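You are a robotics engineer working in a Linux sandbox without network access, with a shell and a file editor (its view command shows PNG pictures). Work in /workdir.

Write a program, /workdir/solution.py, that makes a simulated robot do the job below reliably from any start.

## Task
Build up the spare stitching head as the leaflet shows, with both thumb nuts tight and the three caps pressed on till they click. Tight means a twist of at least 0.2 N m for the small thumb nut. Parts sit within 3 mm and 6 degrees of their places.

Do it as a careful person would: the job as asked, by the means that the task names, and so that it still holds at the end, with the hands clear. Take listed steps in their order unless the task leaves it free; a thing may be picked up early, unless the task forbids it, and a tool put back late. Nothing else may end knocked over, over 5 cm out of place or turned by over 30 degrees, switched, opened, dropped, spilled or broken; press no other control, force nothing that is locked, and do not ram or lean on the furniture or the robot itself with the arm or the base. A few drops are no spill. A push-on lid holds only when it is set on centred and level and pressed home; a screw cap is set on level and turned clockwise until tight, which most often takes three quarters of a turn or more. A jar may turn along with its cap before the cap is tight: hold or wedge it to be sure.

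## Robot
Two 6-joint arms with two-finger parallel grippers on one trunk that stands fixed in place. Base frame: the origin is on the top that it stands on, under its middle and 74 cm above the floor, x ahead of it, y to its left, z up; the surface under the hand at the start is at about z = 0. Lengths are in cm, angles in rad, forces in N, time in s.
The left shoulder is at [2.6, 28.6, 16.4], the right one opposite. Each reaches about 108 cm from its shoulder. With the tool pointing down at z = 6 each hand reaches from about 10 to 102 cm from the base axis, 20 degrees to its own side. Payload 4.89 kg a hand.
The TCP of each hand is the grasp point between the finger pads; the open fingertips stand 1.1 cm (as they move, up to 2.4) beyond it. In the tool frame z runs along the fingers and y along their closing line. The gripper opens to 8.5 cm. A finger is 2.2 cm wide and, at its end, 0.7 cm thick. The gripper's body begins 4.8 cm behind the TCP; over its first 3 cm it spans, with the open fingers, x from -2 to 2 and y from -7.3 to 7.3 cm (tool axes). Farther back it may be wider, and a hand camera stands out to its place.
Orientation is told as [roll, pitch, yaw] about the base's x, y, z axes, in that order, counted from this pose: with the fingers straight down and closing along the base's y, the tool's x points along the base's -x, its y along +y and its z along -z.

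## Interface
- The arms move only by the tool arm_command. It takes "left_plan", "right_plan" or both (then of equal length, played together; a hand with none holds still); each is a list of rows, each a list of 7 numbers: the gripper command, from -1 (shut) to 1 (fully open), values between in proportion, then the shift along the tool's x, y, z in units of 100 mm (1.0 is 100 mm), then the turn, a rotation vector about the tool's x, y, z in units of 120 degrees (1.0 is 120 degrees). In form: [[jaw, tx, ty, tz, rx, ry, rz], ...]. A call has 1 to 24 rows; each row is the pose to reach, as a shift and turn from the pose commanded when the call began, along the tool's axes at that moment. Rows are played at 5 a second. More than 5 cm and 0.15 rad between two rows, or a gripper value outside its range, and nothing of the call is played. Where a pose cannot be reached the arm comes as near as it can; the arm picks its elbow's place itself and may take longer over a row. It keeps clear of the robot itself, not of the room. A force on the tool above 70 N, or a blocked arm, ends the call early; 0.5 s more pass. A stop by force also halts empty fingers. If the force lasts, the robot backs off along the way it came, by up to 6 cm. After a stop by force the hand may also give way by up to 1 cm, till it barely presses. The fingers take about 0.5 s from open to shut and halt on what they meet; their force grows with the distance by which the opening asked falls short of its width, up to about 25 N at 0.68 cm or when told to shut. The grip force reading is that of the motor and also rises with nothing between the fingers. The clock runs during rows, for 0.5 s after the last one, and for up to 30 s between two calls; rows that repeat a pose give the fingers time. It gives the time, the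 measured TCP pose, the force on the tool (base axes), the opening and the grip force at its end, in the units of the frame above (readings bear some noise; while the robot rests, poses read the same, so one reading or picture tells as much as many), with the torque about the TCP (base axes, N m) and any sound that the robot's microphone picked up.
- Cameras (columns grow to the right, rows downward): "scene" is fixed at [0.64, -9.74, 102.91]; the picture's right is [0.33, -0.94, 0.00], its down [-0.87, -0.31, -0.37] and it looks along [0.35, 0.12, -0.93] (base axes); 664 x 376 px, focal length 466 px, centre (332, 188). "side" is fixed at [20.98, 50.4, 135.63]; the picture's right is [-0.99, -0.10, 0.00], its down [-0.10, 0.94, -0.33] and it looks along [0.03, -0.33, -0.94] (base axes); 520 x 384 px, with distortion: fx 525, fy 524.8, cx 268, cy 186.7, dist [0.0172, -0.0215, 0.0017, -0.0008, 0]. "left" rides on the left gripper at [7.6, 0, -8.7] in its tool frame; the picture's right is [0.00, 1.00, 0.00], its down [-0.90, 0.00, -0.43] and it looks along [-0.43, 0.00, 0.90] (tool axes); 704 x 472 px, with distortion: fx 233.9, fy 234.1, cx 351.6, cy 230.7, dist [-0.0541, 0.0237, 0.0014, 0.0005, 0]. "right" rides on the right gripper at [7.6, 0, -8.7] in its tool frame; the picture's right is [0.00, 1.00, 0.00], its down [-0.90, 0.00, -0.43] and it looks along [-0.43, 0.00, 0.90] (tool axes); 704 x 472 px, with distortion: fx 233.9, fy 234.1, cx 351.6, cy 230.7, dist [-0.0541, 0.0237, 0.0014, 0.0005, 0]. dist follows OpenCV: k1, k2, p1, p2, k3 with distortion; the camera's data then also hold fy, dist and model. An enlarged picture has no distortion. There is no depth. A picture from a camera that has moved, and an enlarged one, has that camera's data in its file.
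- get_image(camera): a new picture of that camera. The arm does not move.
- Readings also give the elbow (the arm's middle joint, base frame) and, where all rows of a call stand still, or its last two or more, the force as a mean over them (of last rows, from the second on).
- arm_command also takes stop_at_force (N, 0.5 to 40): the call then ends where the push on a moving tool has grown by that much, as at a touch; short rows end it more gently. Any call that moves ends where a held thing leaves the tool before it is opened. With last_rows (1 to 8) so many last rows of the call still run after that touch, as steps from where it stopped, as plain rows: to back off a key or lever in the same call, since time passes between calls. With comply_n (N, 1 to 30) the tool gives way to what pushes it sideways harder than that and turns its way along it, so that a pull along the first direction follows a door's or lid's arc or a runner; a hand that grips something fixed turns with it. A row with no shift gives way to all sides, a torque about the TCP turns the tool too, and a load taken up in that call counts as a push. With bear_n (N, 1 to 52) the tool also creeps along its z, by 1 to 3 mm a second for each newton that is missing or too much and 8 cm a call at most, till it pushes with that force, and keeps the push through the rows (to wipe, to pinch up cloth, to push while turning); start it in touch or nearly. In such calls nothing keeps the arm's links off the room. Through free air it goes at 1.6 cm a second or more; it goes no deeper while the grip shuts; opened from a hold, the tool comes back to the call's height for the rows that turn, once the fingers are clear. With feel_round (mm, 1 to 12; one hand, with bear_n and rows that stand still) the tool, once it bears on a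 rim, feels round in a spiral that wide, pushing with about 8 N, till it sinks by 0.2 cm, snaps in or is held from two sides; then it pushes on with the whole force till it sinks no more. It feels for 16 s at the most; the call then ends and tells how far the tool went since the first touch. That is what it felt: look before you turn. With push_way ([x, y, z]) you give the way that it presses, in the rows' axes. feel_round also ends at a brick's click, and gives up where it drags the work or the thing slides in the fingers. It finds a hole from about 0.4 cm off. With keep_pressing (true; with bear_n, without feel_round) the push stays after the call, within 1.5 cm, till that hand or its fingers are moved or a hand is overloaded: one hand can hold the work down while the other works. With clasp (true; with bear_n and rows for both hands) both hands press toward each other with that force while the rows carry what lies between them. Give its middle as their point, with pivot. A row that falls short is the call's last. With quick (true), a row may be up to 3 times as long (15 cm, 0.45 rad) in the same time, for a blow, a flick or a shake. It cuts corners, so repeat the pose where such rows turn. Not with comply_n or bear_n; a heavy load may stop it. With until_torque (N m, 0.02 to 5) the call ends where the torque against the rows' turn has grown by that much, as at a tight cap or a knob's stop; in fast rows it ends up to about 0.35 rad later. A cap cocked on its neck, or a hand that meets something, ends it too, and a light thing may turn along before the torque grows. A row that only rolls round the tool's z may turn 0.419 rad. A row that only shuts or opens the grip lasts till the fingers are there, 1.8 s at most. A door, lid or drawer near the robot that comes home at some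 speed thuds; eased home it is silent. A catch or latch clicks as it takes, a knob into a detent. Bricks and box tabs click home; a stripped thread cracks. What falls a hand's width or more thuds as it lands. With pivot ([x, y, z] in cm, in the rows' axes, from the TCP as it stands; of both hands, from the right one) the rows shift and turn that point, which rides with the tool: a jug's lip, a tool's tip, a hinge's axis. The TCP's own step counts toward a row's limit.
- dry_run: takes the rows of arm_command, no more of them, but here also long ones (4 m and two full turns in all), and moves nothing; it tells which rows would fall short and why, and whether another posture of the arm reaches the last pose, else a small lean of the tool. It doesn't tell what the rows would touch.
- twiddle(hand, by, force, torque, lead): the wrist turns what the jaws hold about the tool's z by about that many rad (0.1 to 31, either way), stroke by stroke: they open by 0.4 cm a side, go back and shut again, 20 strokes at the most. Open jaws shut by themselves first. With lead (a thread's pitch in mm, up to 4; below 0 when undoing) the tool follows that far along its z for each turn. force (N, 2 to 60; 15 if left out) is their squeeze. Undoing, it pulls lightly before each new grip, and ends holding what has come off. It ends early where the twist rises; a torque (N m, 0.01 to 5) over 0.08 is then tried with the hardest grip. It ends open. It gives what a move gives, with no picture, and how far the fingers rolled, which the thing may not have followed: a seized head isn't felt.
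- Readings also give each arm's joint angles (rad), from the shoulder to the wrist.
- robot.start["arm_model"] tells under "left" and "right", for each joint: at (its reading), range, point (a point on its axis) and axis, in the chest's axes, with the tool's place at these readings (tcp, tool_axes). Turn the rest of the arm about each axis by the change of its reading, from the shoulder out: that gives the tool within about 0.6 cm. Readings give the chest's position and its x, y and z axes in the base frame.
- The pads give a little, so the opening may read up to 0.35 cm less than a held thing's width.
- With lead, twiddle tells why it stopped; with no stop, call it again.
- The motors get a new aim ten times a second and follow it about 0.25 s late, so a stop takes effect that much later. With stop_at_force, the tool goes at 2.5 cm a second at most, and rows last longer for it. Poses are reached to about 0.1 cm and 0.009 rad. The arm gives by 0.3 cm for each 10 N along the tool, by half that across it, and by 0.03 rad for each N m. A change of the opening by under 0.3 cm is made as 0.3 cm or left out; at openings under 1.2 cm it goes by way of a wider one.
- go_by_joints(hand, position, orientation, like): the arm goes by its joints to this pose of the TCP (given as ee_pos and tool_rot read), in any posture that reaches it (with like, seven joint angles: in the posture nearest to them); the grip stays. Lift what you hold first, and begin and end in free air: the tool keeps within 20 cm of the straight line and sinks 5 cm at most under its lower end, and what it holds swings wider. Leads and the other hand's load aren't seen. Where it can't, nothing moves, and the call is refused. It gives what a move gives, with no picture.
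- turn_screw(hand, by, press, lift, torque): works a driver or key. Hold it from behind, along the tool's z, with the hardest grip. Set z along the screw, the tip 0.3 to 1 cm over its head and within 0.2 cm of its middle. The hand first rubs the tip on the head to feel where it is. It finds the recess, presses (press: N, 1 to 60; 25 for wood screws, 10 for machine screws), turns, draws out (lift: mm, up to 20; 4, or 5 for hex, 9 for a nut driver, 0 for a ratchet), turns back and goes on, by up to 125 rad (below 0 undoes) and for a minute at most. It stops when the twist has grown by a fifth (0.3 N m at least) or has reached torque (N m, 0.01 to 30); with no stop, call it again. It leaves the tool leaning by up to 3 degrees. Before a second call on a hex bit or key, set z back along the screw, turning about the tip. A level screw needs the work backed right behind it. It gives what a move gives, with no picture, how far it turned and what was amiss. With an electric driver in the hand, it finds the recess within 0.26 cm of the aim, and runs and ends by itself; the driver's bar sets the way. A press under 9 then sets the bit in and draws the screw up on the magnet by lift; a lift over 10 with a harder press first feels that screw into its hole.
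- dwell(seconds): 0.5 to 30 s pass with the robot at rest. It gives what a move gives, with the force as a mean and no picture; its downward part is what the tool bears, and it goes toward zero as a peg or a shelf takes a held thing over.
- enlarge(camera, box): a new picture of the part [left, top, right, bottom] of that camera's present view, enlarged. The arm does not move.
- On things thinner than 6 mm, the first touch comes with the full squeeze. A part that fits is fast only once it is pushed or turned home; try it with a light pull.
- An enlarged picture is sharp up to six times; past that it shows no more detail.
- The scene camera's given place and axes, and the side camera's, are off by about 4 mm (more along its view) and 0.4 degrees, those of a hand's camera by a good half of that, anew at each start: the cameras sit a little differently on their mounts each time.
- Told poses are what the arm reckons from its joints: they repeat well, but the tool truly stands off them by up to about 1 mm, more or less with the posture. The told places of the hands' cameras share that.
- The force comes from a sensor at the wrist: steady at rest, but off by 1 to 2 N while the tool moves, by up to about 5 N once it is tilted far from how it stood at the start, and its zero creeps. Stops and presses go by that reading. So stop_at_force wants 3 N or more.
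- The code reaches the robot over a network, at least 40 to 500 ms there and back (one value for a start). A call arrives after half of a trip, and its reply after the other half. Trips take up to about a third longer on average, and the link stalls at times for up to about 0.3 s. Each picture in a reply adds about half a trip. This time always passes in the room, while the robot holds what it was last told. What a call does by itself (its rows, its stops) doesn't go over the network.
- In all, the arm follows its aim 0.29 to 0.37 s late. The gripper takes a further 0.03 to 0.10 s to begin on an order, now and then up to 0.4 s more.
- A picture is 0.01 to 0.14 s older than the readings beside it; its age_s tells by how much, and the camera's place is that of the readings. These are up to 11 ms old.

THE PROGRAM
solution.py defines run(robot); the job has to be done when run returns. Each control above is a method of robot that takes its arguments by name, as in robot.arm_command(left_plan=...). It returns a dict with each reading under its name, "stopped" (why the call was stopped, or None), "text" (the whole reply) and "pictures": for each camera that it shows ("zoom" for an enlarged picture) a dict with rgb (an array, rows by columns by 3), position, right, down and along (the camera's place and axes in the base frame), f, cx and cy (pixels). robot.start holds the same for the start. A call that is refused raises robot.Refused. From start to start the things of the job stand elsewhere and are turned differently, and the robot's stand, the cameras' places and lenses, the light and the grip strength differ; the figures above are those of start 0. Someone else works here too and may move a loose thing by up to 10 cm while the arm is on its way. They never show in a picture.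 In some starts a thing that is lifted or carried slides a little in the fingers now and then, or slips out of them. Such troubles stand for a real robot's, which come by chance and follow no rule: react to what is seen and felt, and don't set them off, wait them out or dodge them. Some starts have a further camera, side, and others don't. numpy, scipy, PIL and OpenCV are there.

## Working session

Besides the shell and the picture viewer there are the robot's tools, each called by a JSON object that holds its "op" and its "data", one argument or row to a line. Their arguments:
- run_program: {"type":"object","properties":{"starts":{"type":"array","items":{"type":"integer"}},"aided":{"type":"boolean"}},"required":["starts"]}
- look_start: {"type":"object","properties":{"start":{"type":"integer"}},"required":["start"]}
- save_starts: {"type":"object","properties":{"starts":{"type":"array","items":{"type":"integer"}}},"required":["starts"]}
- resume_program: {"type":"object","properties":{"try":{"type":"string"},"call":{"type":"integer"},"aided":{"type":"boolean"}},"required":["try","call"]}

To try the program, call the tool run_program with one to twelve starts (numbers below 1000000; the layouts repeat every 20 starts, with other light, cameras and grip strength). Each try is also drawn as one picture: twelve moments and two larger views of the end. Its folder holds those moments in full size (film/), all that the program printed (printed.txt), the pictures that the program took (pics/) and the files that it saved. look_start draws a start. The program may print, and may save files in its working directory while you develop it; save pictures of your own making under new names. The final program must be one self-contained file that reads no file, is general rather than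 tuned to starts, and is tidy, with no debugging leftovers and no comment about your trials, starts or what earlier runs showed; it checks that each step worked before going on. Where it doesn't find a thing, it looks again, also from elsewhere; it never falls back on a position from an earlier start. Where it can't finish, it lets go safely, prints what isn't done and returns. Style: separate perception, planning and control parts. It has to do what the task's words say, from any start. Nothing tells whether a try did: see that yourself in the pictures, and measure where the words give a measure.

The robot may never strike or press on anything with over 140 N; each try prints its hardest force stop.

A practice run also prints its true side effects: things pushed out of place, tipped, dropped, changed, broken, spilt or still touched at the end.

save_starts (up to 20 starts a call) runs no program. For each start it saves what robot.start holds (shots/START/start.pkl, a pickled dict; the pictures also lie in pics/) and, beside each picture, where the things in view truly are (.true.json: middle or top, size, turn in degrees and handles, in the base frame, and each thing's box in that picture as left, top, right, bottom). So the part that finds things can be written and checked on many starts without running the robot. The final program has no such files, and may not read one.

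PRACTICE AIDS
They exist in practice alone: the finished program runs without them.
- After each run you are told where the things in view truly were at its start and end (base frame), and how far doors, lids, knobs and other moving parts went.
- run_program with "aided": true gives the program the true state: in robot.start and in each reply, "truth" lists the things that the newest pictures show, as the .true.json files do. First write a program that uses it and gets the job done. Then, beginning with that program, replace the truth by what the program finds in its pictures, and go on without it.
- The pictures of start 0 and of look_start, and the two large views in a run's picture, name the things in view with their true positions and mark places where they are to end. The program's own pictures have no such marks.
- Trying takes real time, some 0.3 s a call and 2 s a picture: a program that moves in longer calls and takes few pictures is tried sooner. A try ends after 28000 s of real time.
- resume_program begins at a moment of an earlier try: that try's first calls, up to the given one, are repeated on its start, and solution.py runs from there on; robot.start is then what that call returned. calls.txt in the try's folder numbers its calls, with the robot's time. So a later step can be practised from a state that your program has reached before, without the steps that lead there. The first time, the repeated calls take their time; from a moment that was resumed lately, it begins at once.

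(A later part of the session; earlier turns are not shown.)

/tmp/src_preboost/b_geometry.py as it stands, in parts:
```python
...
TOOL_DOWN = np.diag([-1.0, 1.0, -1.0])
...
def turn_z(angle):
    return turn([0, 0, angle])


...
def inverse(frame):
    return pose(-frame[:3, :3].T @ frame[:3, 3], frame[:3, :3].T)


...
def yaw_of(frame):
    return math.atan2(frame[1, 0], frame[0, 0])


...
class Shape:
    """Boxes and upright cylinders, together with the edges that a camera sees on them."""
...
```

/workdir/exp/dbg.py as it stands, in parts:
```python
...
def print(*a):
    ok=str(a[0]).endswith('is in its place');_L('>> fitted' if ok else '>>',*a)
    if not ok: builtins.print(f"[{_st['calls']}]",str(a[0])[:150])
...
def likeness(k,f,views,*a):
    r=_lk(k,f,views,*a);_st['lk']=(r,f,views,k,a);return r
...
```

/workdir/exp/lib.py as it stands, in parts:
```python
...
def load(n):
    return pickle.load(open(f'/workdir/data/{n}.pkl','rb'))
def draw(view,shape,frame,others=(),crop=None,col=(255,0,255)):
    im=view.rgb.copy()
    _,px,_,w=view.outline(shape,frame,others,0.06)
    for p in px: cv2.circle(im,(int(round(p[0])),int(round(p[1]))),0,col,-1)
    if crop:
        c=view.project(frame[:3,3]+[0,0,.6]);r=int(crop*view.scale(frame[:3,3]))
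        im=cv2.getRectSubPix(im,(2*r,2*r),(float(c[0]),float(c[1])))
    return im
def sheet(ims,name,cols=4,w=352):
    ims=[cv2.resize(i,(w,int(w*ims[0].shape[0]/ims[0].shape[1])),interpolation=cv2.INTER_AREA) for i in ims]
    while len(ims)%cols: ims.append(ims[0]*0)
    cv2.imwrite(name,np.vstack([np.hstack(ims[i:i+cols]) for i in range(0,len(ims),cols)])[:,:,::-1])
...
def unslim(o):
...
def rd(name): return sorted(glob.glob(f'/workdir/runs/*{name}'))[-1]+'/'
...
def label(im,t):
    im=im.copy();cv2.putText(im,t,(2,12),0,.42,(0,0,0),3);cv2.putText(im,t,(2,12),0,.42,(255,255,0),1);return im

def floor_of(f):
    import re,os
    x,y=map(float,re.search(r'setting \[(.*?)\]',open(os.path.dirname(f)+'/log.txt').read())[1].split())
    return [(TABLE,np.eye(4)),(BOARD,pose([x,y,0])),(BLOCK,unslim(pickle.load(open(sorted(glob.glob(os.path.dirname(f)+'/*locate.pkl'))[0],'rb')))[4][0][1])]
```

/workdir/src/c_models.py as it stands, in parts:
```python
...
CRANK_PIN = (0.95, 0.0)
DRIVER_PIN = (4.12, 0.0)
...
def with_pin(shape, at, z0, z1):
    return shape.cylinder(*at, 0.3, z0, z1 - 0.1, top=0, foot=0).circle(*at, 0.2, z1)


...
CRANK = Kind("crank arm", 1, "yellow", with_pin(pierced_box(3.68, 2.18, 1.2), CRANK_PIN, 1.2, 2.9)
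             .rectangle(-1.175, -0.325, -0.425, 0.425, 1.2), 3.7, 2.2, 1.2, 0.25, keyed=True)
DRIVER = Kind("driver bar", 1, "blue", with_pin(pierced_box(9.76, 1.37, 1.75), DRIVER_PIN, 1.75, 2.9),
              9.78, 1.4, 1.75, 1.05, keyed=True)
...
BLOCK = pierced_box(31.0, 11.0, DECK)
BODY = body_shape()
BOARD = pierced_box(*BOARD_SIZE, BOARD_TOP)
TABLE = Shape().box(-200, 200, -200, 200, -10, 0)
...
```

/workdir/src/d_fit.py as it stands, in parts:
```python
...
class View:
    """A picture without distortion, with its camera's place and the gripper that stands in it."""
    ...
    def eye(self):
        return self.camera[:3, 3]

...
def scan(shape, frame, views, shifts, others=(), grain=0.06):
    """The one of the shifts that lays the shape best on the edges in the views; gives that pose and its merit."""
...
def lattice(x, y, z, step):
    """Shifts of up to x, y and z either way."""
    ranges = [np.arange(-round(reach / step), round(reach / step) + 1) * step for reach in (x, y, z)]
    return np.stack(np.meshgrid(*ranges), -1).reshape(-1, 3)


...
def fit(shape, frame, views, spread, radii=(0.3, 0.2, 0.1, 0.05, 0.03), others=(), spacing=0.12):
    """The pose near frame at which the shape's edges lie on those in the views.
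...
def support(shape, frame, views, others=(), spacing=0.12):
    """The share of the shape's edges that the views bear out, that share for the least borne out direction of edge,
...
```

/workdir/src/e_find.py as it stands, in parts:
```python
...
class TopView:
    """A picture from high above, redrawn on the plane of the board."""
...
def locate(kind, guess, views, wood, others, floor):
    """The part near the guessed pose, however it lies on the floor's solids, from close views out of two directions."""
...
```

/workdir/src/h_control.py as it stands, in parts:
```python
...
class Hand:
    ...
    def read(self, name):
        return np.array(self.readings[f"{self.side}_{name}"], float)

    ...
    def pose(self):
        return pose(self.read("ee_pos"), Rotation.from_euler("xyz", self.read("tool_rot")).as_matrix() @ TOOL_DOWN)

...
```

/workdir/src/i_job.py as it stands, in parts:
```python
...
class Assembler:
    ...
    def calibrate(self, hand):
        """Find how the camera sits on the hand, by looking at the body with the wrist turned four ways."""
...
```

```bash
cd /workdir; cat src/e_find.py
```

```text
# ======================================================================================
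# Perception: finding the things on the table
# ======================================================================================

PITCH = 0.15
GRID = np.stack(np.meshgrid(np.arange(-6, 70, PITCH), np.arange(-58, 74, PITCH), [BOARD_TOP]), -1)[:, :, 0]


def tints(rgb):
    red, green, blue = np.moveaxis(np.log(rgb + 4.0), -1, 0)
    return np.stack([red - green, blue - green, (red + green + blue) / 3], -1)


def has_colour(relative_tints, colour):
    low, high = COLOURS[colour]
    return ((relative_tints >= low) & (relative_tints <= high)).all(-1)


def disc(diameter):
    size = 2 * round(diameter / PITCH / 2) + 1
    return cv2.getStructuringElement(cv2.MORPH_ELLIPSE, (size, size))


def largest_patch(mask):
    """The x and y of the grid points in the mask's largest connected patch."""
    count, labels, stats, _ = cv2.connectedComponentsWithStats(mask.astype(np.uint8))
    return GRID[labels == 1 + stats[1:, cv2.CC_STAT_AREA].argmax()][:, :2] if count > 1 else np.zeros((0, 2))


def rectangle_round(points, height):
    """The pose of the least rectangle round the points, with x along its longer side, and its size."""
    middle, size, degrees = cv2.minAreaRect(points.astype(np.float32))
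    yaw = math.radians(degrees) + (np.pi / 2 if size[1] > size[0] else 0.0)
    return pose([*middle, height], turn_z(yaw)), sorted(size, reverse=True)


def best_of(trials):
    return max(trials, key=lambda trial: trial[1])[0]


def shadow_of(shape, frame, eye, grow=0.3):
    """The grid points that the shape hides from the eye."""
    coarse, back = GRID[2::5, 2::5], inverse(frame)
    hidden = shape.hides(apply(back, coarse.reshape(-1, 3)), apply(back, eye), grow)
    return cv2.resize(hidden.reshape(coarse.shape[:2]).astype(np.uint8), GRID.shape[1::-1]) > 0


class TopView:
    """A picture from high above, redrawn on the plane of the board."""

    def __init__(self, view):
        self.view = view
        pixels = view.project(GRID)
        self.seen = view.contains(pixels, 5)
        self.seen &= ~shadow_of(view.gripper, view.tool, view.eye) & ~shadow_of(ROBOT, np.eye(4), view.eye, 0)
        rgb = view.sample(pixels, 0.9)
        self.tints, self.edges = tints(rgb), edge_field(rgb, 0.8) * self.seen
        lit = self.tints[self.seen & (rgb[..., 1] > 60)]
        self.wood = np.median(lit[lit[:, 0] > np.percentile(lit[:, 0], 92) - 0.08], axis=0)

    def coloured(self, colour):
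        return self.seen & has_colour(self.tints - self.wood, colour)

    def candidates(self, kind, allowed):
        """Likely places of a kind of part: points on the board's plane, each with an orientation."""
        patch = disc(min(kind.width, 2.4))
        share = cv2.filter2D(np.float32(self.coloured(kind.colour)), -1, patch / patch.sum())
        weight = allowed * np.minimum(2 * share, 1)
        cells, margin = np.argwhere(weight > 0.4), round(kind.radius / PITCH) + 3
        if not len(cells):
            return
        window = tuple(slice(max(low - margin, 0), high + margin) for low, high in zip(cells.min(0), cells.max(0)))
        for lying in kind.lying():
            count = round(11 * kind.radius) if not kind.round else 16 if lying == kind.side else 1
            turns = [turn_z((1 + kind.round) * np.pi * i / count) @ turn_y(lying) for i in range(count)]
            merits = np.array([match_from_above(kind.shape, axes, self.edges[window]) for axes in turns])
            merit = merits.max(0) * weight[window]
            peaks = map(tuple, np.argwhere((merit > 0.12) & (merit == cv2.dilate(merit, disc(2.0)))))
            for peak in sorted(peaks, key=lambda peak: -merit[peak])[:kind.count + (3 if kind.round else 1)]:
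                yield GRID[window][peak], turns[merits[:, peak[0], peak[1]].argmax()]


def match_from_above(shape, axes, edges):
    """How well the shape, so turned and seen from straight above, lies on a top view's edges at each point."""
    eye = axes[2] * 1e4 + 1.0
    points, tangents, weights = shape.edges(eye, PITCH)
    tangents = (tangents @ axes.T)[:, :2]
    weights = weights * ~shape.hides(points, eye) * np.linalg.norm(tangents, axis=1)
    cells = (points @ axes.T)[:, :2] / PITCH
    cells -= (cells.max(0) + cells.min(0)) / 2
    reach = math.ceil(np.abs(cells).max())
    pattern = np.zeros((2 * reach + 1,) * 2, np.complex64)
    columns, rows = (cells.round().astype(int) + reach).T
    np.add.at(pattern, (rows, columns), edge_pattern(unit(tangents[:, ::-1] * [-1, 1]), weights))
    return (cv2.filter2D(edges.real.copy(), -1, pattern.real.copy())
            - cv2.filter2D(edges.imag.copy(), -1, pattern.imag.copy()))


def opened(mask, diameter):
    """The mask without what is narrower than the diameter."""
    return cv2.morphologyEx(mask.astype(np.uint8), cv2.MORPH_OPEN, disc(diameter)) > 0


def find_wood(tops):
    return np.any([opened(top.coloured("wood"), 1.2) for top in tops], 0)


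def find_board(tops):
    """The board's pose; None if the views do not show all of it."""
    points = largest_patch(find_wood(tops))
    if len(points):
        frame, size = rectangle_round(points, 0.0)
        if np.allclose(size, BOARD_SIZE[::-1], atol=4.0):
            return pose(frame[:3, 3], turn_z(wrapped(yaw_of(frame) - np.pi / 2, np.pi)))
    return None


def on_board(board, points, margin=0.0):
    return (np.abs(apply(inverse(board), points)[..., :2]) < np.array(BOARD_SIZE) / 2 - margin).all(-1)


def find_body(tops, board, fitted, last):
    """The pose of the head's body: where it last was, or else as the one large thing on the board."""
    covered = on_board(board, GRID) & np.any([top.seen for top in tops], 0) & ~find_wood(tops)
    points = largest_patch(opened(binary_fill_holes(opened(covered, 2.0)), 8.0))
    guesses = [] if last is None else [last]
    if len(points):
        rough = rectangle_round(points, BOARD_TOP)[0]
        guesses += [rough @ pose(axes=turn_z(half + step * 0.015)) for half in (0, np.pi) for step in range(-6, 7)]
    if guesses:
        views = [max((top.view for top in tops), key=lambda view: view.outline(BODY, guesses[-1], (), 0.5)[3].sum())]
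        shifts = lattice(2.0, 2.0, 0, 0.14)
        frame = best_of([scan(BODY, guess, views, shifts, placed(fitted, guess), 0.1) for guess in guesses])
        others = placed(fitted, frame)
        frame = fit(BODY, frame, views, [1, 1, 0.001, 0.001, 0.001, 0.1], (0.25, 0.15, 0.1), others, 0.25)
        if support(BODY, frame, views, others)[0] > 0.5:
            return frame
    raise Trouble("the head's body was not found")


def find_leaflet(tops, board):
    """The leaflet as a slab that leans back from its foot line behind the board: a list of one solid, or of none."""
    behind = apply(inverse(board), GRID)[..., 0] - BOARD_SIZE[0] / 2
    paper = np.any([top.coloured("paper") for top in tops], 0) & (behind > 0.6) & (behind < 12)
    points = largest_patch(opened(paper, 0.6))
    across, first, depth = np.unique(points[:, 1], return_index=True, return_counts=True)
    deep = np.maximum.reduceat(points[:, 0], first) - points[first, 0] > 4.5 if len(points) else depth
    if deep.sum() * PITCH < 12:
        return []
    foot = np.column_stack([points[first, 0], across])[deep]
    dx, dy, x, y = cv2.fitLine(foot.astype(np.float32), cv2.DIST_L1, 0, 0.01, 0.01).ravel()
    frame = pose([x, y, 0.0], turn_z(-math.atan(dx / dy)) @ turn_y(LEAFLET_LEAN))
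    return [(Shape().box(0, 5.0, foot[0, 1] - y, foot[-1, 1] - y, 0, LEAFLET_HEIGHT), frame)]


def colour_share(kind, frame, views, wood):
    """The share of the part's upper side that has its colour in the views."""
    points = apply(frame, (kind.skin[kind.skin[:, 2] <= kind.height] - kind.centre) * 0.8 + kind.centre)
    points = points[points[:, 2] >= points[:, 2].max() - 0.35 * np.ptp(points[:, 2])]
    shares = []
    for view in views:
        pixels = view.project(points)
        pixels = pixels[view.contains(pixels) & ~view.hidden(points)]
        if len(pixels):
            shares.append(has_colour(tints(view.sample(pixels, 0.9)) - wood, kind.colour).mean())
    return max(shares, default=0.0)


def likeness(kind, frame, views, wood, others=()):
    """How much what the views show there is this kind of part, from 0 to 1."""
    borne, least, length = support(kind.shape, frame, views, others)
    coloured = min(1.0, 0.4 + 1.5 * colour_share(kind, frame, views, wood))
    return (borne + least) / 2 * min(1.0, length / (3 * kind.radius)) * coloured


def find_parts(top, scene, kinds):
    """All that look like loose parts of these kinds in one top view, where they were last seen or anywhere else."""
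    view, fixed = top.view, [*scene.assembly(), *scene.leaflet]
    for part in scene.loose:
        if part.kind in kinds and view.contains(view.project(part.centre), 10):
            yield refined(part.kind, part.centre, part.frame[:3, :3], top)
    allowed = np.ones(GRID.shape[:2], bool)
    for shape, frame in scene.leaflet:
        allowed &= ~shadow_of(shape, frame, view.eye)
    deck = shadow_of(BODY, scene.body, view.eye, 0)
    for region in (allowed & ~deck, deck):
        for kind in kinds:
            for point, axes in top.candidates(kind, region):
                ground = BOARD_TOP * on_board(scene.board, point, -0.35 * kind.width) + DECK * (region is deck)
                centre = point + (view.eye - point) * (ground + kind.height * 0.8 - point[2]) / (view.eye[2] - point[2])
                centre[2] = ground + kind.rest_height(axes)
                part = refined(kind, centre, axes, top)
                part.score *= 0.75 if region is deck else 1.0
                if clearance(fixed, part.centre[None]) > 0.3:
                    yield part


def refined(kind, centre, axes, top):
    """A candidate fitted to the top view: as it is, end for end, or else leaning, as on the board's edge."""
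    best = Part(kind, kind.posed(centre, axes))
    level = [turn_z(half) @ axes for half in (0, np.pi)]
    ways = np.arange(8) * np.pi / 4 if kind.round else (0, np.pi)
    leaning = [turn(0.42 * turn_z(way) @ axes[:, 0]) @ axes for way in ways]
    for turns, sunk in ((level, 0.0), (leaning, 0.3)):
        guesses = [kind.posed(centre - sunk * UP, turned) for turned in turns]
        frame = best_of([scan(kind.shape, guess, [top.view], lattice(0.7, 0.7, 0, 0.1)) for guess in guesses])
        frame = fit(kind.shape, frame, [top.view], [0.3, 0.3, 0.1, 0.08, 0.08, 0.1], (0.2, 0.12, 0.1))
        score = likeness(kind, frame, [top.view], top.wood)
        if score > best.score + 0.03:
            best = Part(kind, frame, score)
        if not 0.3 < best.score < 0.75 or kind.radius < 1.2 or abs(axes[2, 2]) < 0.5:
            break
    return best


def orientations(kind, guess):
    """How a part may lie: the plain ways, and the leaning ones."""
    ways = np.arange(16) * np.pi / 8
    if kind.round:
        plain = [turn_y(lying) for lying in kind.lying() if lying != kind.side]
        tilts = (0.5, kind.side) if kind.flips else (0.5, kind.side, np.pi - 0.5)
        return [guess[:3, :3], *plain], [turn_z(way) @ turn_y(tilt) for tilt in tilts for way in ways]
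    plain = [turn_z(yaw_of(guess) + half + slight / kind.radius)
             for half in (0, np.pi)[:1 + kind.keyed] for slight in (-0.25, 0, 0.25)]
    leans = [turn_z(way) @ turn_y(tilt) @ turn_z(-way) for tilt in (0.14, 0.26, 0.42) for way in ways[::2]]
    return [guess[:3, :3], *plain], [axes @ lean for axes in plain for lean in leans]


def locate(kind, guess, views, wood, others, floor):
    """The part near the guessed pose, however it lies on the floor's solids, from close views out of two directions."""
    centre, best = apply(guess, kind.centre), Part(kind, guess)
    shifts = lattice(max(1.5, 0.3 * kind.length), 1.5, 1.35, 0.15) @ turn_z(yaw_of(guess)).T
    radii = (0.45, 0.3, 0.2, 0.15, 0.1, 0.07, 0.05, 0.03)[0 if kind.radius > 3 else 2:]
    for turns in orientations(kind, guess):
        trials = [scan(kind.shape, kind.posed(centre, axes), views, shifts, others, 0.07) for axes in turns]
        for frame, _ in sorted(trials, key=lambda trial: -trial[1])[:6]:
            frame = scan(kind.shape, frame, views, lattice(0.6, 0.6, 0.6, 0.1), others, 0.07)[0]
            frame = fit(kind.shape, frame, views, [0.5, 0.5, 0.5, 0.3, 0.3, 0.3], radii, others)
            sunk = -clearance(floor, apply(frame, kind.skin))
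            score = likeness(kind, frame, views, wood, others) * (1 - np.clip(2 * (sunk - 0.15), 0, 0.8))
            if score > best.score:
                best = Part(kind, frame, score)
        if best.score > 0.7:
            break
    best.frame = levelled(kind, best.frame, views, others)
    return best


def levelled(kind, frame, views, others):
    """The pose set exactly level if it nearly is, and with its upper face up if the two faces are alike."""
    centre, axes = apply(frame, kind.centre), frame[:3, :3]
    if kind.flips and axes[2, 2] < 0:
        axes = axes @ turn([np.pi, 0, 0])
    level = turn_between(axes[:, 2], UP * np.sign(axes[2, 2])) @ axes
    if np.abs((kind.skin - kind.centre) @ (level - axes)[2]).max() > max(0.11, 0.035 * kind.radius):
        return kind.posed(centre, axes)
    return fit(kind.shape, kind.posed(centre, level), views, [0.3, 0.3, 0.3, 1e-4, 1e-4, 0.1], (0.07, 0.04), others)


def measure_hold(kind, held, view):
    """The part's pose in the tool frame, which may have slid or swung from the expected one; and its support."""
    view, centre = view.in_tool_frame(), apply(held, kind.centre)
    sight = unit(centre - view.eye)
    shifts = lattice(1.2, 0.1, 0, 0.05) @ np.array([np.cross([0, 1, 0], sight), [0, 1, 0], sight])
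    swings = sorted(np.arange(-8, 9) * 0.06, key=abs)
    trials = [scan(kind.shape, kind.posed(centre, turn_y(swing) @ held[:3, :3]), [view], shifts) for swing in swings]
    likeliest = best_of([(frame, merit - 0.15 * abs(swing)) for (frame, merit), swing in zip(trials, swings)])

    def settled(frame, swing=1e-4):
        slid = 0.03 + math.dist(apply(frame, kind.centre), centre)
        frame = fit(kind.shape, frame, [view], [slid, 0.05, slid, 1e-4, swing, 1e-4], (0.1, 0.07, 0.05, 0.03), (), 0.08)
        return frame, sum(support(kind.shape, frame, [view])[:2])

    trials, (swung, merit) = [settled(held), settled(trials[0][0])], settled(likeliest, 0.1)
    if apart(swung, held)[1] > max(0.08, 0.22 / kind.radius):
        trials.append((swung, merit - 0.2))
    frame = best_of(trials)
    return frame, support(kind.shape, frame, [view])[0]


def measure_body(body, view, others):
    """The body's pose in a close view, and its support."""
    body = pose([*body[:2, 3], BOARD_TOP], turn_z(yaw_of(body)))
    body = scan(BODY, body, [view], lattice(0.6, 0.6, 0, 0.06), others)[0]
    body = fit(BODY, body, [view], [0.1, 0.1, 0.05, 1e-4, 1e-4, 0.02], (0.15, 0.1, 0.06, 0.04), others, 0.2)
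    return body, support(BODY, body, [view], others)[0]
```

```bash
cd /workdir; cat exp/lib.py; cat runs/039_start525/pics/007_zoom.json | head -c 700; python3 - <<'EOF'
import json,glob
for f in sorted(glob.glob('/workdir/runs/039_start525/pics/*_zoom.json'),key=lambda f:int(f.split('/')[-1].split('_')[0]))[:48]:
    d=json.load(open(f));print(f.split('/')[-1][:4],[round(x) for x in d['position']],round(d['f']),end=' | ')
EOF
```

```text
import pickle,glob,sys,time
import os
SRC=sorted(glob.glob(os.environ.get('SRC','/workdir/src')+'/[a-z]_*.py'))
exec(compile("".join(open(f).read() for f in SRC),'lib','exec'))
NAMES={'black bender bar':'bender bar','blue driver bar':'driver bar','yellow crank arm':'crank arm','bronze drive link':'drive link','steel feed roller':'feed roller','white wire roller':'wire roller','green face plate':'face plate','wire swivel':'wire swivel','red crank cap':'crank cap','black roller cap':'roller cap','small thumb nut':'thumb nut'}
KN={k.name:k for k in KINDS}
def load(n):
    return pickle.load(open(f'/workdir/data/{n}.pkl','rb'))
def draw(view,shape,frame,others=(),crop=None,col=(255,0,255)):
    im=view.rgb.copy()
    _,px,_,w=view.outline(shape,frame,others,0.06)
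    for p in px: cv2.circle(im,(int(round(p[0])),int(round(p[1]))),0,col,-1)
    if crop:
        c=view.project(frame[:3,3]+[0,0,.6]);r=int(crop*view.scale(frame[:3,3]))
        im=cv2.getRectSubPix(im,(2*r,2*r),(float(c[0]),float(c[1])))
    return im
def sheet(ims,name,cols=4,w=352):
    ims=[cv2.resize(i,(w,int(w*ims[0].shape[0]/ims[0].shape[1])),interpolation=cv2.INTER_AREA) for i in ims]
    while len(ims)%cols: ims.append(ims[0]*0)
    cv2.imwrite(name,np.vstack([np.hstack(ims[i:i+cols]) for i in range(0,len(ims),cols)])[:,:,::-1])
import json
from PIL import Image
np.set_printoptions(precision=2,suppress=True,linewidth=170)
def unslim(o):
    if isinstance(o,tuple) and o and o[0]=='View':
        v=View.__new__(View);v.__dict__.update(o[1]);v.gripper=gripper_shape(o[1]['gap']);v.smoothed={};return v
    if isinstance(o,tuple) and o and o[0]=='Top':
        t=TopView(unslim(o[1]));t.wood=o[2];return t
    if isinstance(o,tuple) and o and o[0]=='Kind': return KN[o[1]]
    if isinstance(o,tuple) and o and o[0]=='Shape': return KN[o[1]].shape if o[1] in KN else BODY
    if isinstance(o,list): return [unslim(x) for x in o]
    return o
def rundir(n): return sorted(glob.glob(f'/workdir/runs/{int(n):03d}_*'))[0]+'/'
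def pk(n,name): return unslim(pickle.load(open(glob.glob(rundir(n)+f'*{name}*.pkl')[0],'rb')))
def rd(name): return sorted(glob.glob(f'/workdir/runs/*{name}'))[-1]+'/'
def pk(run,name): return unslim(pickle.load(open(sorted(glob.glob(rd(run)+f'*{name}*.pkl'))[0],'rb')))
def scene_of(tops,nfit=0):
    s=Scene();s.fitted={st:st.seat for st in LEAFLET_STEPS[:nfit]};s.update_setting(tops);return s
def crop(view,point,r,size=200):
    c=view.project(np.array(point,float));k=int(r*view.scale(np.array(point,float)))
    return cv2.resize(cv2.getRectSubPix(view.rgb,(2*k,2*k),(float(c[0]),float(c[1]))),(size,size),interpolation=cv2.INTER_CUBIC)
def label(im,t):
    im=im.copy();cv2.putText(im,t,(2,12),0,.42,(0,0,0),3);cv2.putText(im,t,(2,12),0,.42,(255,255,0),1);return im

def floor_of(f):
    import re,os
    x,y=map(float,re.search(r'setting \[(.*?)\]',open(os.path.dirname(f)+'/log.txt').read())[1].split())
    return [(TABLE,np.eye(4)),(BOARD,pose([x,y,0])),(BLOCK,unslim(pickle.load(open(sorted(glob.glob(os.path.dirname(f)+'/*locate.pkl'))[0],'rb')))[4][0][1])]
{"position": [45.03, -24.02, 53.08], "right": [0.0009, 1.0, -0.0006], "down": [1.0, -0.0009, 0.0077], "along": [0.0077, -0.0006, -1.0], "f": 642.6, "cx": 352.6, "cy": 243.5, "age_s": 0.076}007_ [45, -24, 53] 643 | 011_ [19, -17, 53] 640 | 014_ [31, 6, 53] 640 | 022_ [19, 20, 53] 643 | 026_ [45, 8, 53] 643 | 029_ [47, 38, 53] 640 | 033_ [31, 38, 53] 640 | 039_ [39, 14, 24] 453 | 043_ [30, 13, 24] 453 | 047_ [25, 13, 24] 453 | 050_ [34, 3, 24] 453 | 062_ [30, 19, 24] 453 | 065_ [24, 5, 24] 453 | 069_ [33, 9, 24] 453 | 073_ [40, 12, 24] 453 | 086_ [39, 43, 22] 734 | 091_ [46, 34, 22] 734 | 107_ [32, 28, 22] 500 | 108_ [32, 28, 22] 453 | 117_ [32, 28, 22] 735 | 122_ [24, 20, 22] 735 | 126_ [33, -1, 22] 1155 | 130_ [41, 7, 22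] 1157 | 147_ [40, 10, 22] 1044 | 148_ [40, 10, 22] 453 | 157_ [37, 17, 22] 1158 | 161_ [26, 14, 23] 1158 | 166_ [34, 42, 22] 734 | 170_ [37, 32, 22] 734 | 186_ [32, 28, 22] 500 | 187_ [32, 28, 22] 453 | 198_ [32, 28, 22] 736 | 203_ [24, 20, 22] 736 | 214_ [19, 37, 22] 734 | 218_ [28, 31, 22] 734 | 232_ [35, 6, 22] 500 | 233_ [35, 6, 22] 454 | 242_ [35, 6, 24] 736 | 246_ [26, 11, 23] 736 | 250_ [26, -9, 22] 1157 | 254_ [35, -14, 22] 1157 | 268_ [31, -9, 22] 1036 | 269_ [31, -9, 22] 453 | 273_ [23, -1, 22] 1042 | 274_ [23, -1, 22] 453 | 277_ [31, -9, 22] 1043 | 278_ [31, -9, 22] 453 | 288_ [31, -9, 22] 1167 | 
```

```bash
cd /workdir; cat >> exp/lib.py <<'EOF'

_s15=pickle.load(open('/workdir/shots/15/start.pkl','rb'))
def _cam():
    t=pose(_s15['left_ee_pos'],Rotation.from_euler('xyz',_s15['left_tool_rot']).as_matrix()@TOOL_DOWN)
    return inverse(t)@View(_s15['pictures']['left'],np.eye(4),t,8.5).told
CAM=_cam()
def rv(run,n,gap=6.0,mount=np.eye(4)):
    f=rd(run)+f'pics/{n:03d}_zoom';d=json.load(open(f+'.json'));d['rgb']=np.array(Image.open(f+'.png').convert('RGB'))
    v=View(d,mount,np.eye(4),gap);v.tool=v.told@inverse(CAM);return v
def picnums(run): return sorted(int(os.path.basename(f).split('_')[0]) for f in glob.glob(rd(run)+'pics/*_zoom.json'))
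EOF
cat > /tmp/d.py <<'EOF'
exec(open('/workdir/exp/lib.py').read())
R='039_start525'
sheet([label(rv(R,n).rgb,str(n)) for n in (166,170,186,198,203,232,242,246)],'/tmp/a.png',cols=2,w=640)
EOF
python3 /tmp/d.py
```

```text
(no output)
```

View /tmp/a.png

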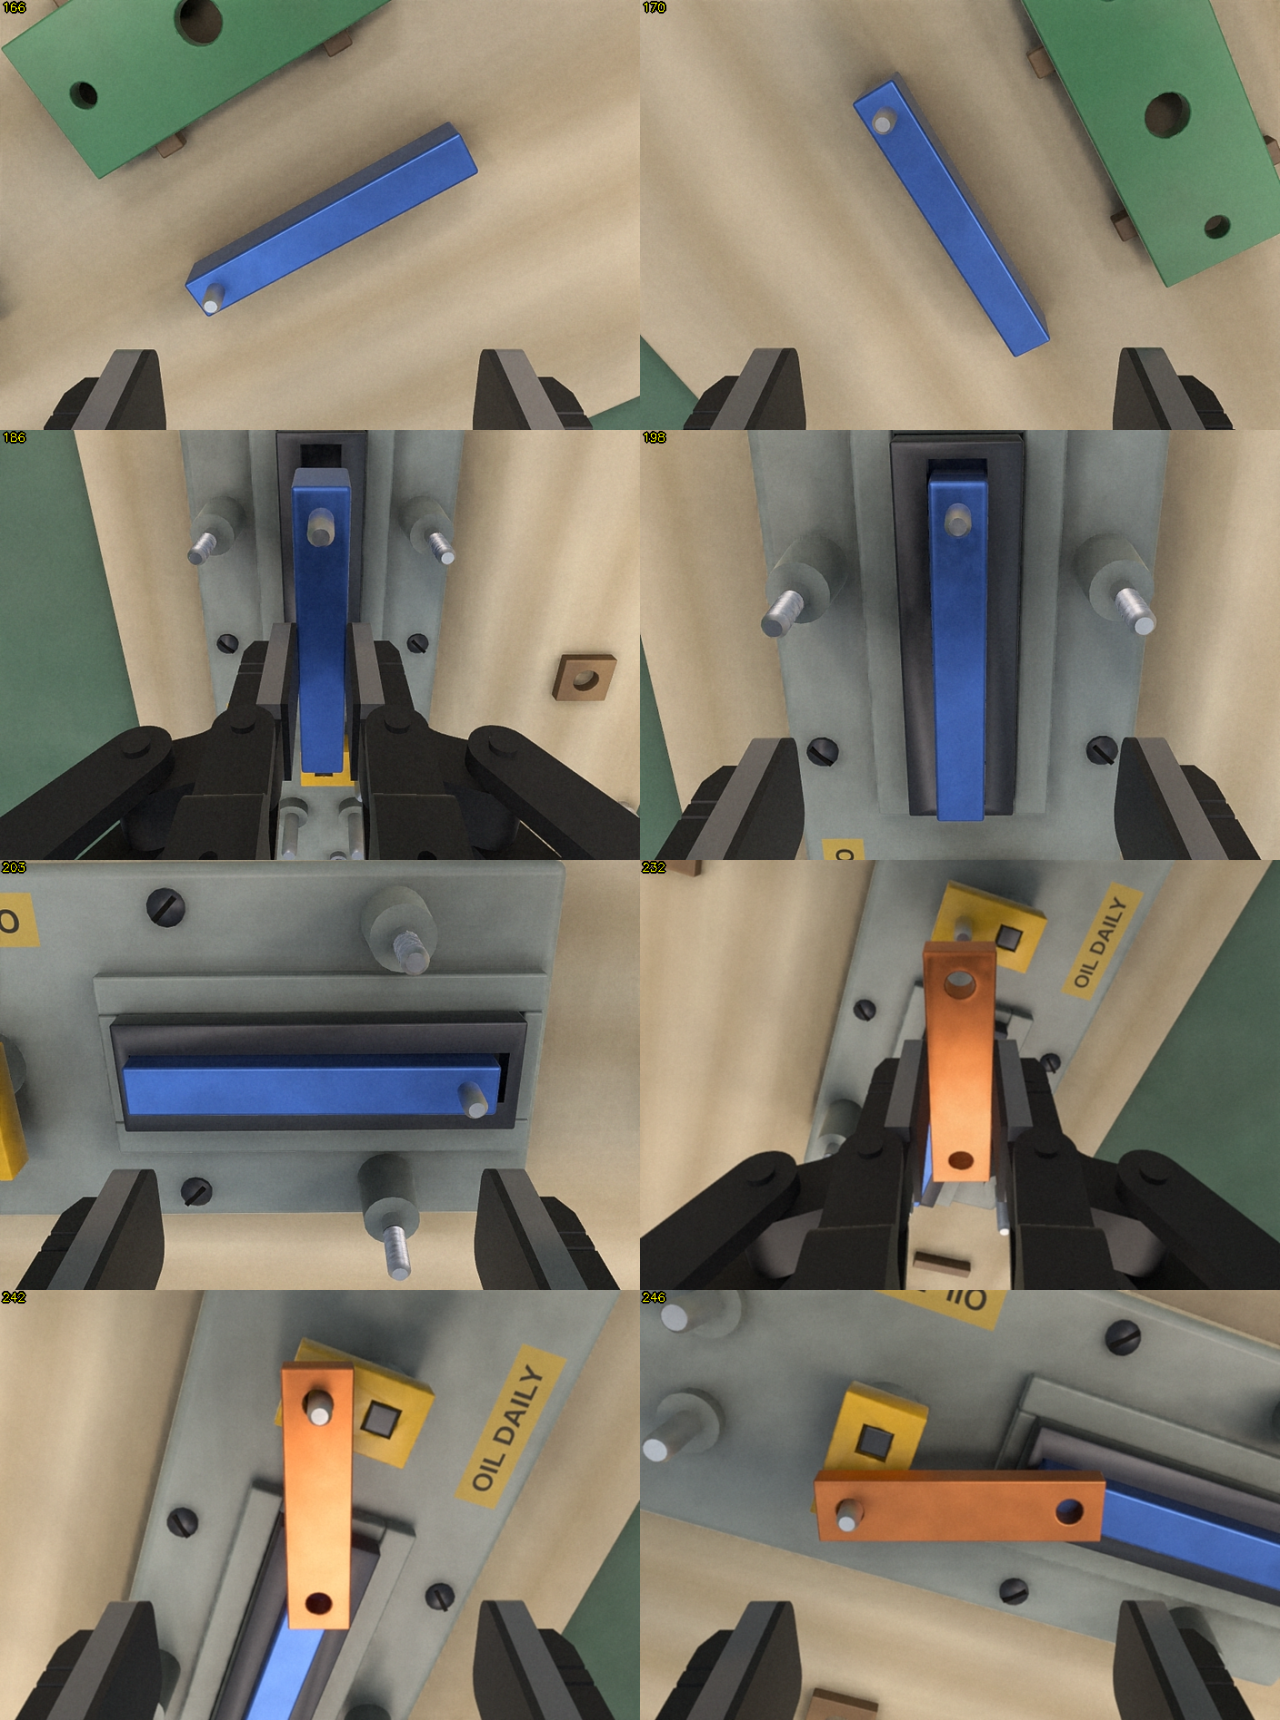

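```bash
cd /workdir; cat src/b_geometry.py | sed -n 85,208p; cat > /tmp/d.py <<'EOF'
exec(open('/workdir/exp/lib.py').read())
R='039_start525'
body=pose([31.9,11.1,1.2],turn_z(-np.pi/2))
a,b,m=calibrate([rv(R,n,8.53) for n in (39,43,47,50)],body,[]);print(a,b[:3,3],m[:3,3])
wood=np.median([TopView(rv(R,n,8.53,m)).wood for n in (22,26,29,33)],0)
vs=[rv(R,n,6,m) for n in (166,170)]
floor=[(TABLE,np.eye(4)),(BOARD,pose([36.9,11.1,0])),(BLOCK,b)]
for yaw in (-np.pi/2,np.pi/2):
    g=pose([40.4,38.2,1.2],turn_z(yaw))
    p=locate(DRIVER,g,vs,wood,[(BODY,b)],floor);print(np.degrees(yaw_of(p.frame)),p.frame[:3,3],p.score)
    for h in (0,np.pi):
        f=p.frame@pose(axes=turn_z(h));print('  ',h,support(DRIVER.shape,f,vs),likeness(DRIVER,f,vs,wood))
EOF
OMP_NUM_THREADS=1 timeout 200 python3 /tmp/d.py
```

```text
    def __init__(self):
        self.boxes, self.cylinders = [], []
        self.lines, self.circles, self.flanks = [], [], []

    def rectangle(self, x0, x1, y0, y1, z, weight=1.0):
        corners = [(x0, y0, z), (x1, y0, z), (x1, y1, z), (x0, y1, z)]
        self.lines += [(corners[i - 1], corners[i], weight) for i in range(4)]
        return self

    def circle(self, x, y, radius, z, weight=1.0):
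        self.circles.append((x, y, radius, z, weight))
        return self

    def box(self, x0, x1, y0, y1, z0, z1, top=1.0, sides=0.5, foot=0.5):
        self.boxes.append(((x0, y0, z0), (x1, y1, z1)))
        for z, weight in ((z1, top), (z0, foot)):
            if weight:
                self.rectangle(x0, x1, y0, y1, z, weight)
        if sides:
            self.lines += [((x, y, z0), (x, y, z1), sides) for x in (x0, x1) for y in (y0, y1)]
        return self

    def cylinder(self, x, y, radius, z0, z1, top=1.0, sides=1.0, foot=0.5):
        self.cylinders.append((x, y, radius, z0, z1))
        for z, weight in ((z1, top), (z0, foot)):
            if weight:
                self.circle(x, y, radius, z, weight)
        if sides:
            self.flanks.append((x, y, radius, z0, z1, sides))
        return self

    def edges(self, eye, spacing):
        """Points, tangents and weights along all edges, for a camera at eye."""
        lines = list(self.lines)
        for x, y, radius, z0, z1, weight in self.flanks:
            reach = math.hypot(eye[0] - x, eye[1] - y)
            half = math.acos(min(1.0, radius / max(reach, 1e-6)))
            for angle in math.atan2(eye[1] - y, eye[0] - x) + np.array([half, -half]):
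                u, v = x + radius * math.cos(angle), y + radius * math.sin(angle)
                lines.append(((u, v, z0), (u, v, z1), weight if half > 0.5 else 0.0))
        points, tangents, weights = [], [], []
        for a, b, weight in lines:
            a, b = np.array(a, float), np.array(b, float)
            length = math.dist(a, b)
            count = max(2, round(length / spacing))
            points.append(a + np.outer((np.arange(count) + 0.7) / (count + 0.4), b - a))
            tangents.append(np.broadcast_to((b - a) / length, (count, 3)))
            weights.append(np.full(count, weight))
        for x, y, radius, z, weight in self.circles:
            count = max(12, round(2 * np.pi * radius / spacing))
            angle = np.arange(count) * 2 * np.pi / count
            cos, sin = np.cos(angle), np.sin(angle)
            points.append(np.column_stack([x + radius * cos, y + radius * sin, np.full(count, z)]))
            tangents.append(np.column_stack([-sin, cos, np.zeros(count)]))
            weights.append(np.full(count, weight))
        return np.vstack(points), np.vstack(tangents), np.concatenate(weights)

    def hides(self, points, eye, grow=-0.01):
        """Which of the points this shape hides from a camera at eye."""
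        ray = eye - points
        ray = np.where(np.abs(ray) < 1e-9, 1e-9, ray)
        hidden = np.zeros(len(points), bool)
        if self.boxes:
            boxes = np.array(self.boxes, float)[:, :, None, :]
            a, b = (boxes[:, 0] - grow - points) / ray, (boxes[:, 1] + grow - points) / ray
            enter, leave = np.minimum(a, b).max(2), np.maximum(a, b).min(2)
            hidden |= (np.maximum(enter, 0) < np.minimum(leave, 1)).any(0)
        if self.cylinders:
            x, y, radius, z0, z1 = np.array(self.cylinders, float).T[:, :, None]
            dx, dy = points[:, 0] - x, points[:, 1] - y
            flat = ray[:, 0] ** 2 + ray[:, 1] ** 2
            middle = -(dx * ray[:, 0] + dy * ray[:, 1]) / flat
            square = middle ** 2 - (dx ** 2 + dy ** 2 - (radius + grow) ** 2) / flat
            half = np.sqrt(np.maximum(square, 0))
            a, b = (z0 - grow - points[:, 2]) / ray[:, 2], (z1 + grow - points[:, 2]) / ray[:, 2]
            enter = np.maximum(np.maximum(middle - half, np.minimum(a, b)), 0)
            leave = np.minimum(np.minimum(middle + half, np.maximum(a, b)), 1)
            hidden |= ((square > 0) & (enter < leave)).any(0)
        return hidden

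    def distance(self, points):
        """Signed distance from each point to the shape."""
        best = np.full(len(points), np.inf)
        for low, high in self.boxes:
            gap = np.maximum(np.array(low) - points, points - np.array(high))
            best = np.minimum(best, np.linalg.norm(np.maximum(gap, 0), axis=1) + np.minimum(gap.max(1), 0))
        for x, y, radius, z0, z1 in self.cylinders:
            side = np.hypot(points[:, 0] - x, points[:, 1] - y) - radius
            end = np.maximum(z0 - points[:, 2], points[:, 2] - z1)
            outside = np.hypot(np.maximum(side, 0), np.maximum(end, 0))
            best = np.minimum(best, outside + np.minimum(np.maximum(side, end), 0))
        return best

    def bounds(self):
        corners = [corner for box in self.boxes for corner in box]
        corners += [corner for x, y, r, z0, z1 in self.cylinders for corner in ((x - r, y - r, z0), (x + r, y + r, z1))]
        return np.min(corners, 0), np.max(corners, 0)

    def skin(self, spacing):
        """Points all over the surface."""
        def spaced(low, high):
            return np.linspace(low, high, math.ceil((high - low) / spacing) + 1)

        points = []
        for low, high in self.boxes:
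            grid = np.stack(np.meshgrid(*map(spaced, low, high)), -1).reshape(-1, 3)
            points.append(grid[((grid == low) | (grid == high)).any(1)])
        for x, y, radius, z0, z1 in self.cylinders:
            angles = np.linspace(0, 2 * np.pi, 4 * math.ceil(radius * 2 / spacing), endpoint=False)
            points.append([(x + radius * math.cos(angle), y + radius * math.sin(angle), z)
                           for angle in angles for z in spaced(z0, z1)])
        return np.vstack(points)


def clearance(solids, points, enough=1.0):
    """The least distance from the points to the solids (pairs of a shape and its pose), up to enough."""
    least = enough
    for shape, frame in solids:
        local, (low, high) = apply(inverse(frame), points), shape.bounds
        local = local[((local > low - enough) & (local < high + enough)).all(1)]
        if len(local):
            least = min(least, shape.distance(local).min())
    return least
0.8564722476732288 [31.93 11.15  1.2 ] [0.16 0.29 0.09]
90.5233700953054 [40.35 38.27  1.5 ] 0.6297364705056574
   0 (np.float64(0.6950426064678058), np.float64(0.5644303345435105), np.float64(60.35807953667507)) 0.6297364705056582
   3.141592653589793 (np.float64(0.7007286972566855), np.float64(0.5140831518056038), np.float64(60.17118846607754)) 0.6074059245311447
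90.5233700953054 [40.35 38.27  1.5 ] 0.6297364705056574
   0 (np.float64(0.6950426064678058), np.float64(0.5644303345435105), np.float64(60.35807953667507)) 0.6297364705056582
   3.141592653589793 (np.float64(0.7007286972566855), np.float64(0.5140831518056038), np.float64(60.17118846607754)) 0.6074059245311447
```

```bash
cd /workdir; cat >> /tmp/d.py <<'EOF'
f0=p.frame
ims=[draw(v,DRIVER.shape,f0,crop=5.5) for v in vs]
for z in (1.1,1.2,1.3,1.4,1.5):
  for yaw in (-np.pi/2,np.pi/2):
    g=pose([40.35,38.27,z],turn_z(yaw+0.009))
    g,mer=scan(DRIVER.shape,g,vs,lattice(.5,.5,0,.05),grain=0.07)
    f=fit(DRIVER.shape,g,vs,[.3,.3,1e-3,1e-4,1e-4,.1],(.1,.07,.05,.03))
    print(z,round(yaw,1),round(mer,3),f[:3,3],np.array(support(DRIVER.shape,f,vs)))
    if z==1.2 and yaw<0: ims+=[draw(v,DRIVER.shape,f,crop=5.5) for v in vs]
sheet(ims,'/tmp/a.png',cols=2,w=600)
EOF
OMP_NUM_THREADS=1 timeout 200 python3 /tmp/d.py | tail -10
```

```text
1.1 -1.6 0.728 [40.45 38.17  1.1 ] [ 0.56  0.54 59.58]
1.1 1.6 0.659 [40.46 38.16  1.1 ] [ 0.53  0.49 59.32]
1.2 -1.6 0.744 [40.39 38.19  1.2 ] [ 0.62  0.43 59.56]
1.2 1.6 0.669 [40.39 38.17  1.2 ] [ 0.57  0.41 59.31]
1.3 -1.6 0.73 [40.37 38.18  1.3 ] [ 0.64  0.35 59.56]
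1.3 1.6 0.663 [40.37 38.18  1.3 ] [ 0.62  0.29 59.31]
1.4 -1.6 0.72 [40.35 38.17  1.4 ] [ 0.68  0.39 59.56]
1.4 1.6 0.653 [40.35 38.15  1.4 ] [ 0.66  0.39 59.2 ]
1.5 -1.6 0.701 [40.33 38.16  1.5 ] [ 0.74  0.46 59.56]
1.5 1.6 0.657 [40.33 38.15  1.5 ] [ 0.71  0.41 59.2 ]
```

View /tmp/a.png

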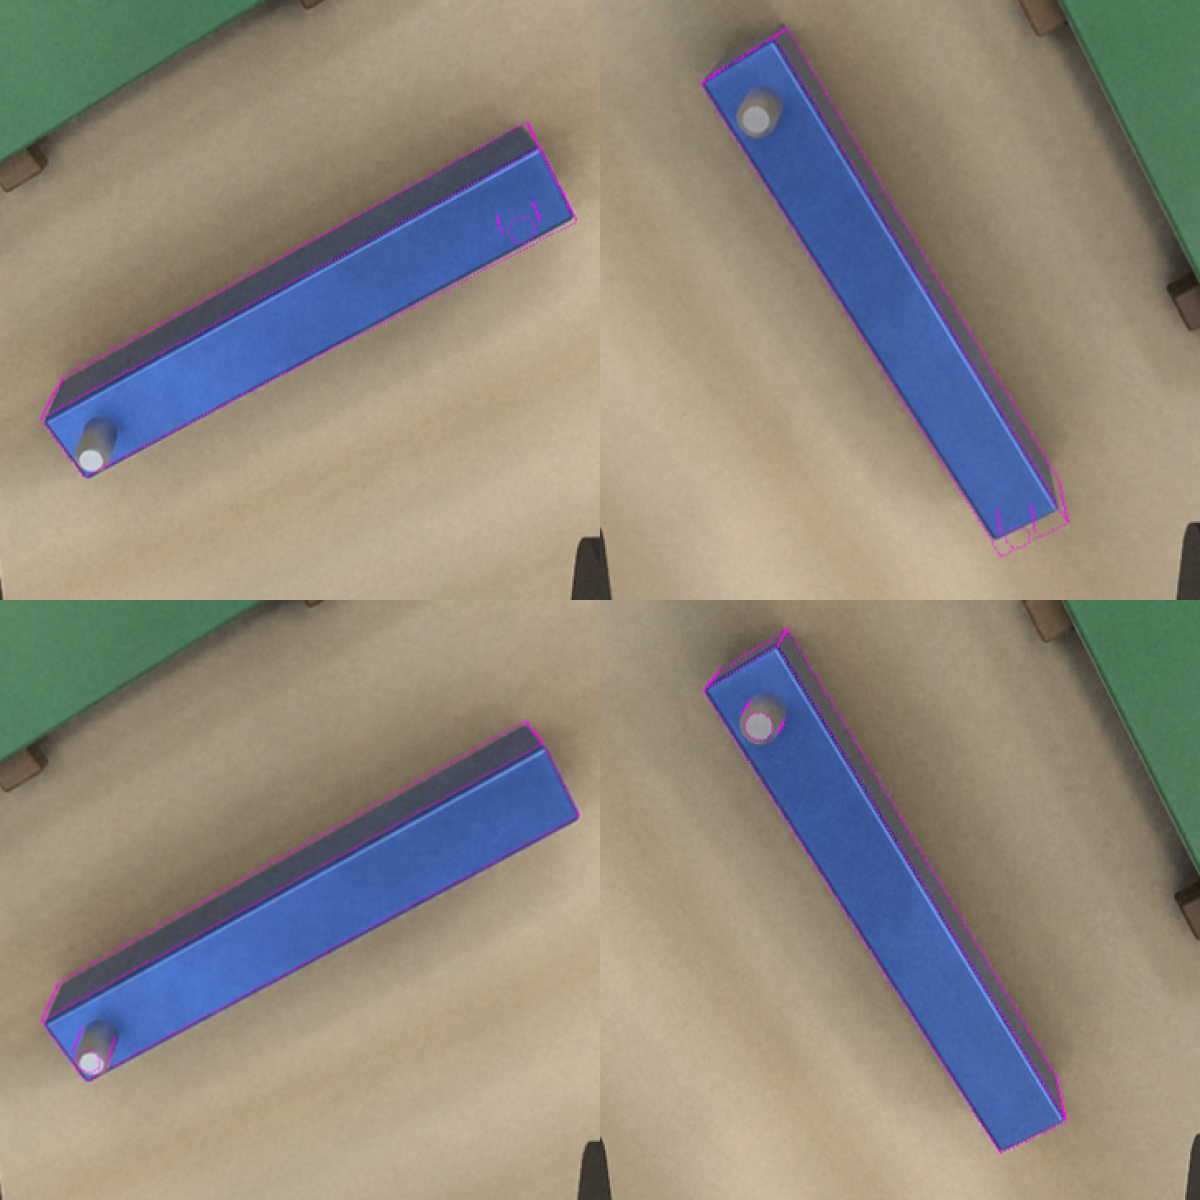

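```bash
cd /workdir; cat > exp/ends.py <<'EOF'
exec(open('/workdir/exp/lib.py').read())
import re
from multiprocessing import Pool
cv2.setNumThreads(0)
PIN={DRIVER:with_pin(Shape(),DRIVER_PIN,1.75,2.9),CRANK:with_pin(Shape(),CRANK_PIN,1.2,2.9)}
jobs=[]
for lg in sorted(glob.glob('/workdir/runs/0[12]*/log.txt')):
    if int(lg.split('/')[3][:3])<18: continue
    for l in open(lg):
        m=re.match(r'\[ *(\d+)\] +(locate|inspect) (driver bar|crank arm)',l)
        if m: jobs.append(os.path.dirname(lg)+f'/{int(m[1]):04d}_{m[2]}.pkl')
def one(f):
    if not os.path.exists(f): return None
    a=unslim(pickle.load(open(f,'rb')));k,g,vs,wood,others=a[:5]
    if 'locate' in f:
        p=locate(k,g,vs,wood,others,floor_of(f));g=p.frame;sc=p.score
    else: sc=likeness(k,g,vs,wood,others)
    ways=(g,g@pose(axes=turn_z(np.pi)))
    e=[scan(PIN[k],w,vs,lattice(.3,.3,.3,.06))[1] for w in ways]
    return k.name,'locate' in f,f[14:],sc,g[2,3],e
with Pool(2) as p: R=list(filter(None,p.map(one,jobs,1)))
for name in ('driver bar','crank arm'):
  for loc in (True,False):
    X=[x for x in R if x[0]==name and x[1]==loc and x[3]>.36];E=np.array([x[5] for x in X])
    print(name,loc,len(X),'true',np.percentile(E[:,0],[0,10,50]),'other',np.percentile(E[:,1],[50,90,100]),'margin',np.sort(E[:,0]-E[:,1])[:5])
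    if loc: print('   z',np.sort([x[4] for x in X]))
EOF
OMP_NUM_THREADS=1 timeout 500 python3 exp/ends.py
```

```text
driver bar True 47 true [0.48 0.53 0.63] other [0.14 0.17 0.2 ] margin [0.36 0.37 0.39 0.4  0.42]
   z [1.08 1.1  1.13 1.13 1.14 1.15 1.17 1.17 1.18 1.18 1.19 1.19 1.2  1.21 1.21 1.21 1.21 1.21 1.21 1.22 1.22 1.22 1.22 1.23 1.23 1.23 1.24 1.24 1.24 1.24 1.25 1.25 1.25
 1.26 1.26 1.26 1.27 1.27 1.27 1.27 1.27 1.29 1.29 1.3  1.31 1.41 1.41]
driver bar False 45 true [0.58 0.68 0.7 ] other [0.17 0.19 0.21] margin [0.41 0.43 0.49 0.49 0.5 ]
crank arm True 51 true [0.61 0.64 0.67] other [0.14 0.19 0.23] margin [0.44 0.45 0.46 0.48 0.49]
   z [1.09 1.12 1.13 1.14 1.14 1.14 1.15 1.15 1.15 1.15 1.15 1.15 1.16 1.16 1.17 1.17 1.17 1.17 1.17 1.17 1.17 1.17 1.17 1.17 1.18 1.18 1.18 1.18 1.19 1.19 1.19 1.19 1.19
 1.2  1.2  1.2  1.2  1.21 1.21 1.21 1.21 1.21 1.22 1.23 1.24 1.24 1.24 1.25 1.25 1.26 1.26]
crank arm False 45 true [0.56 0.6  0.63] other [0.14 0.15 0.16] margin [0.41 0.45 0.45 0.45 0.46]
```

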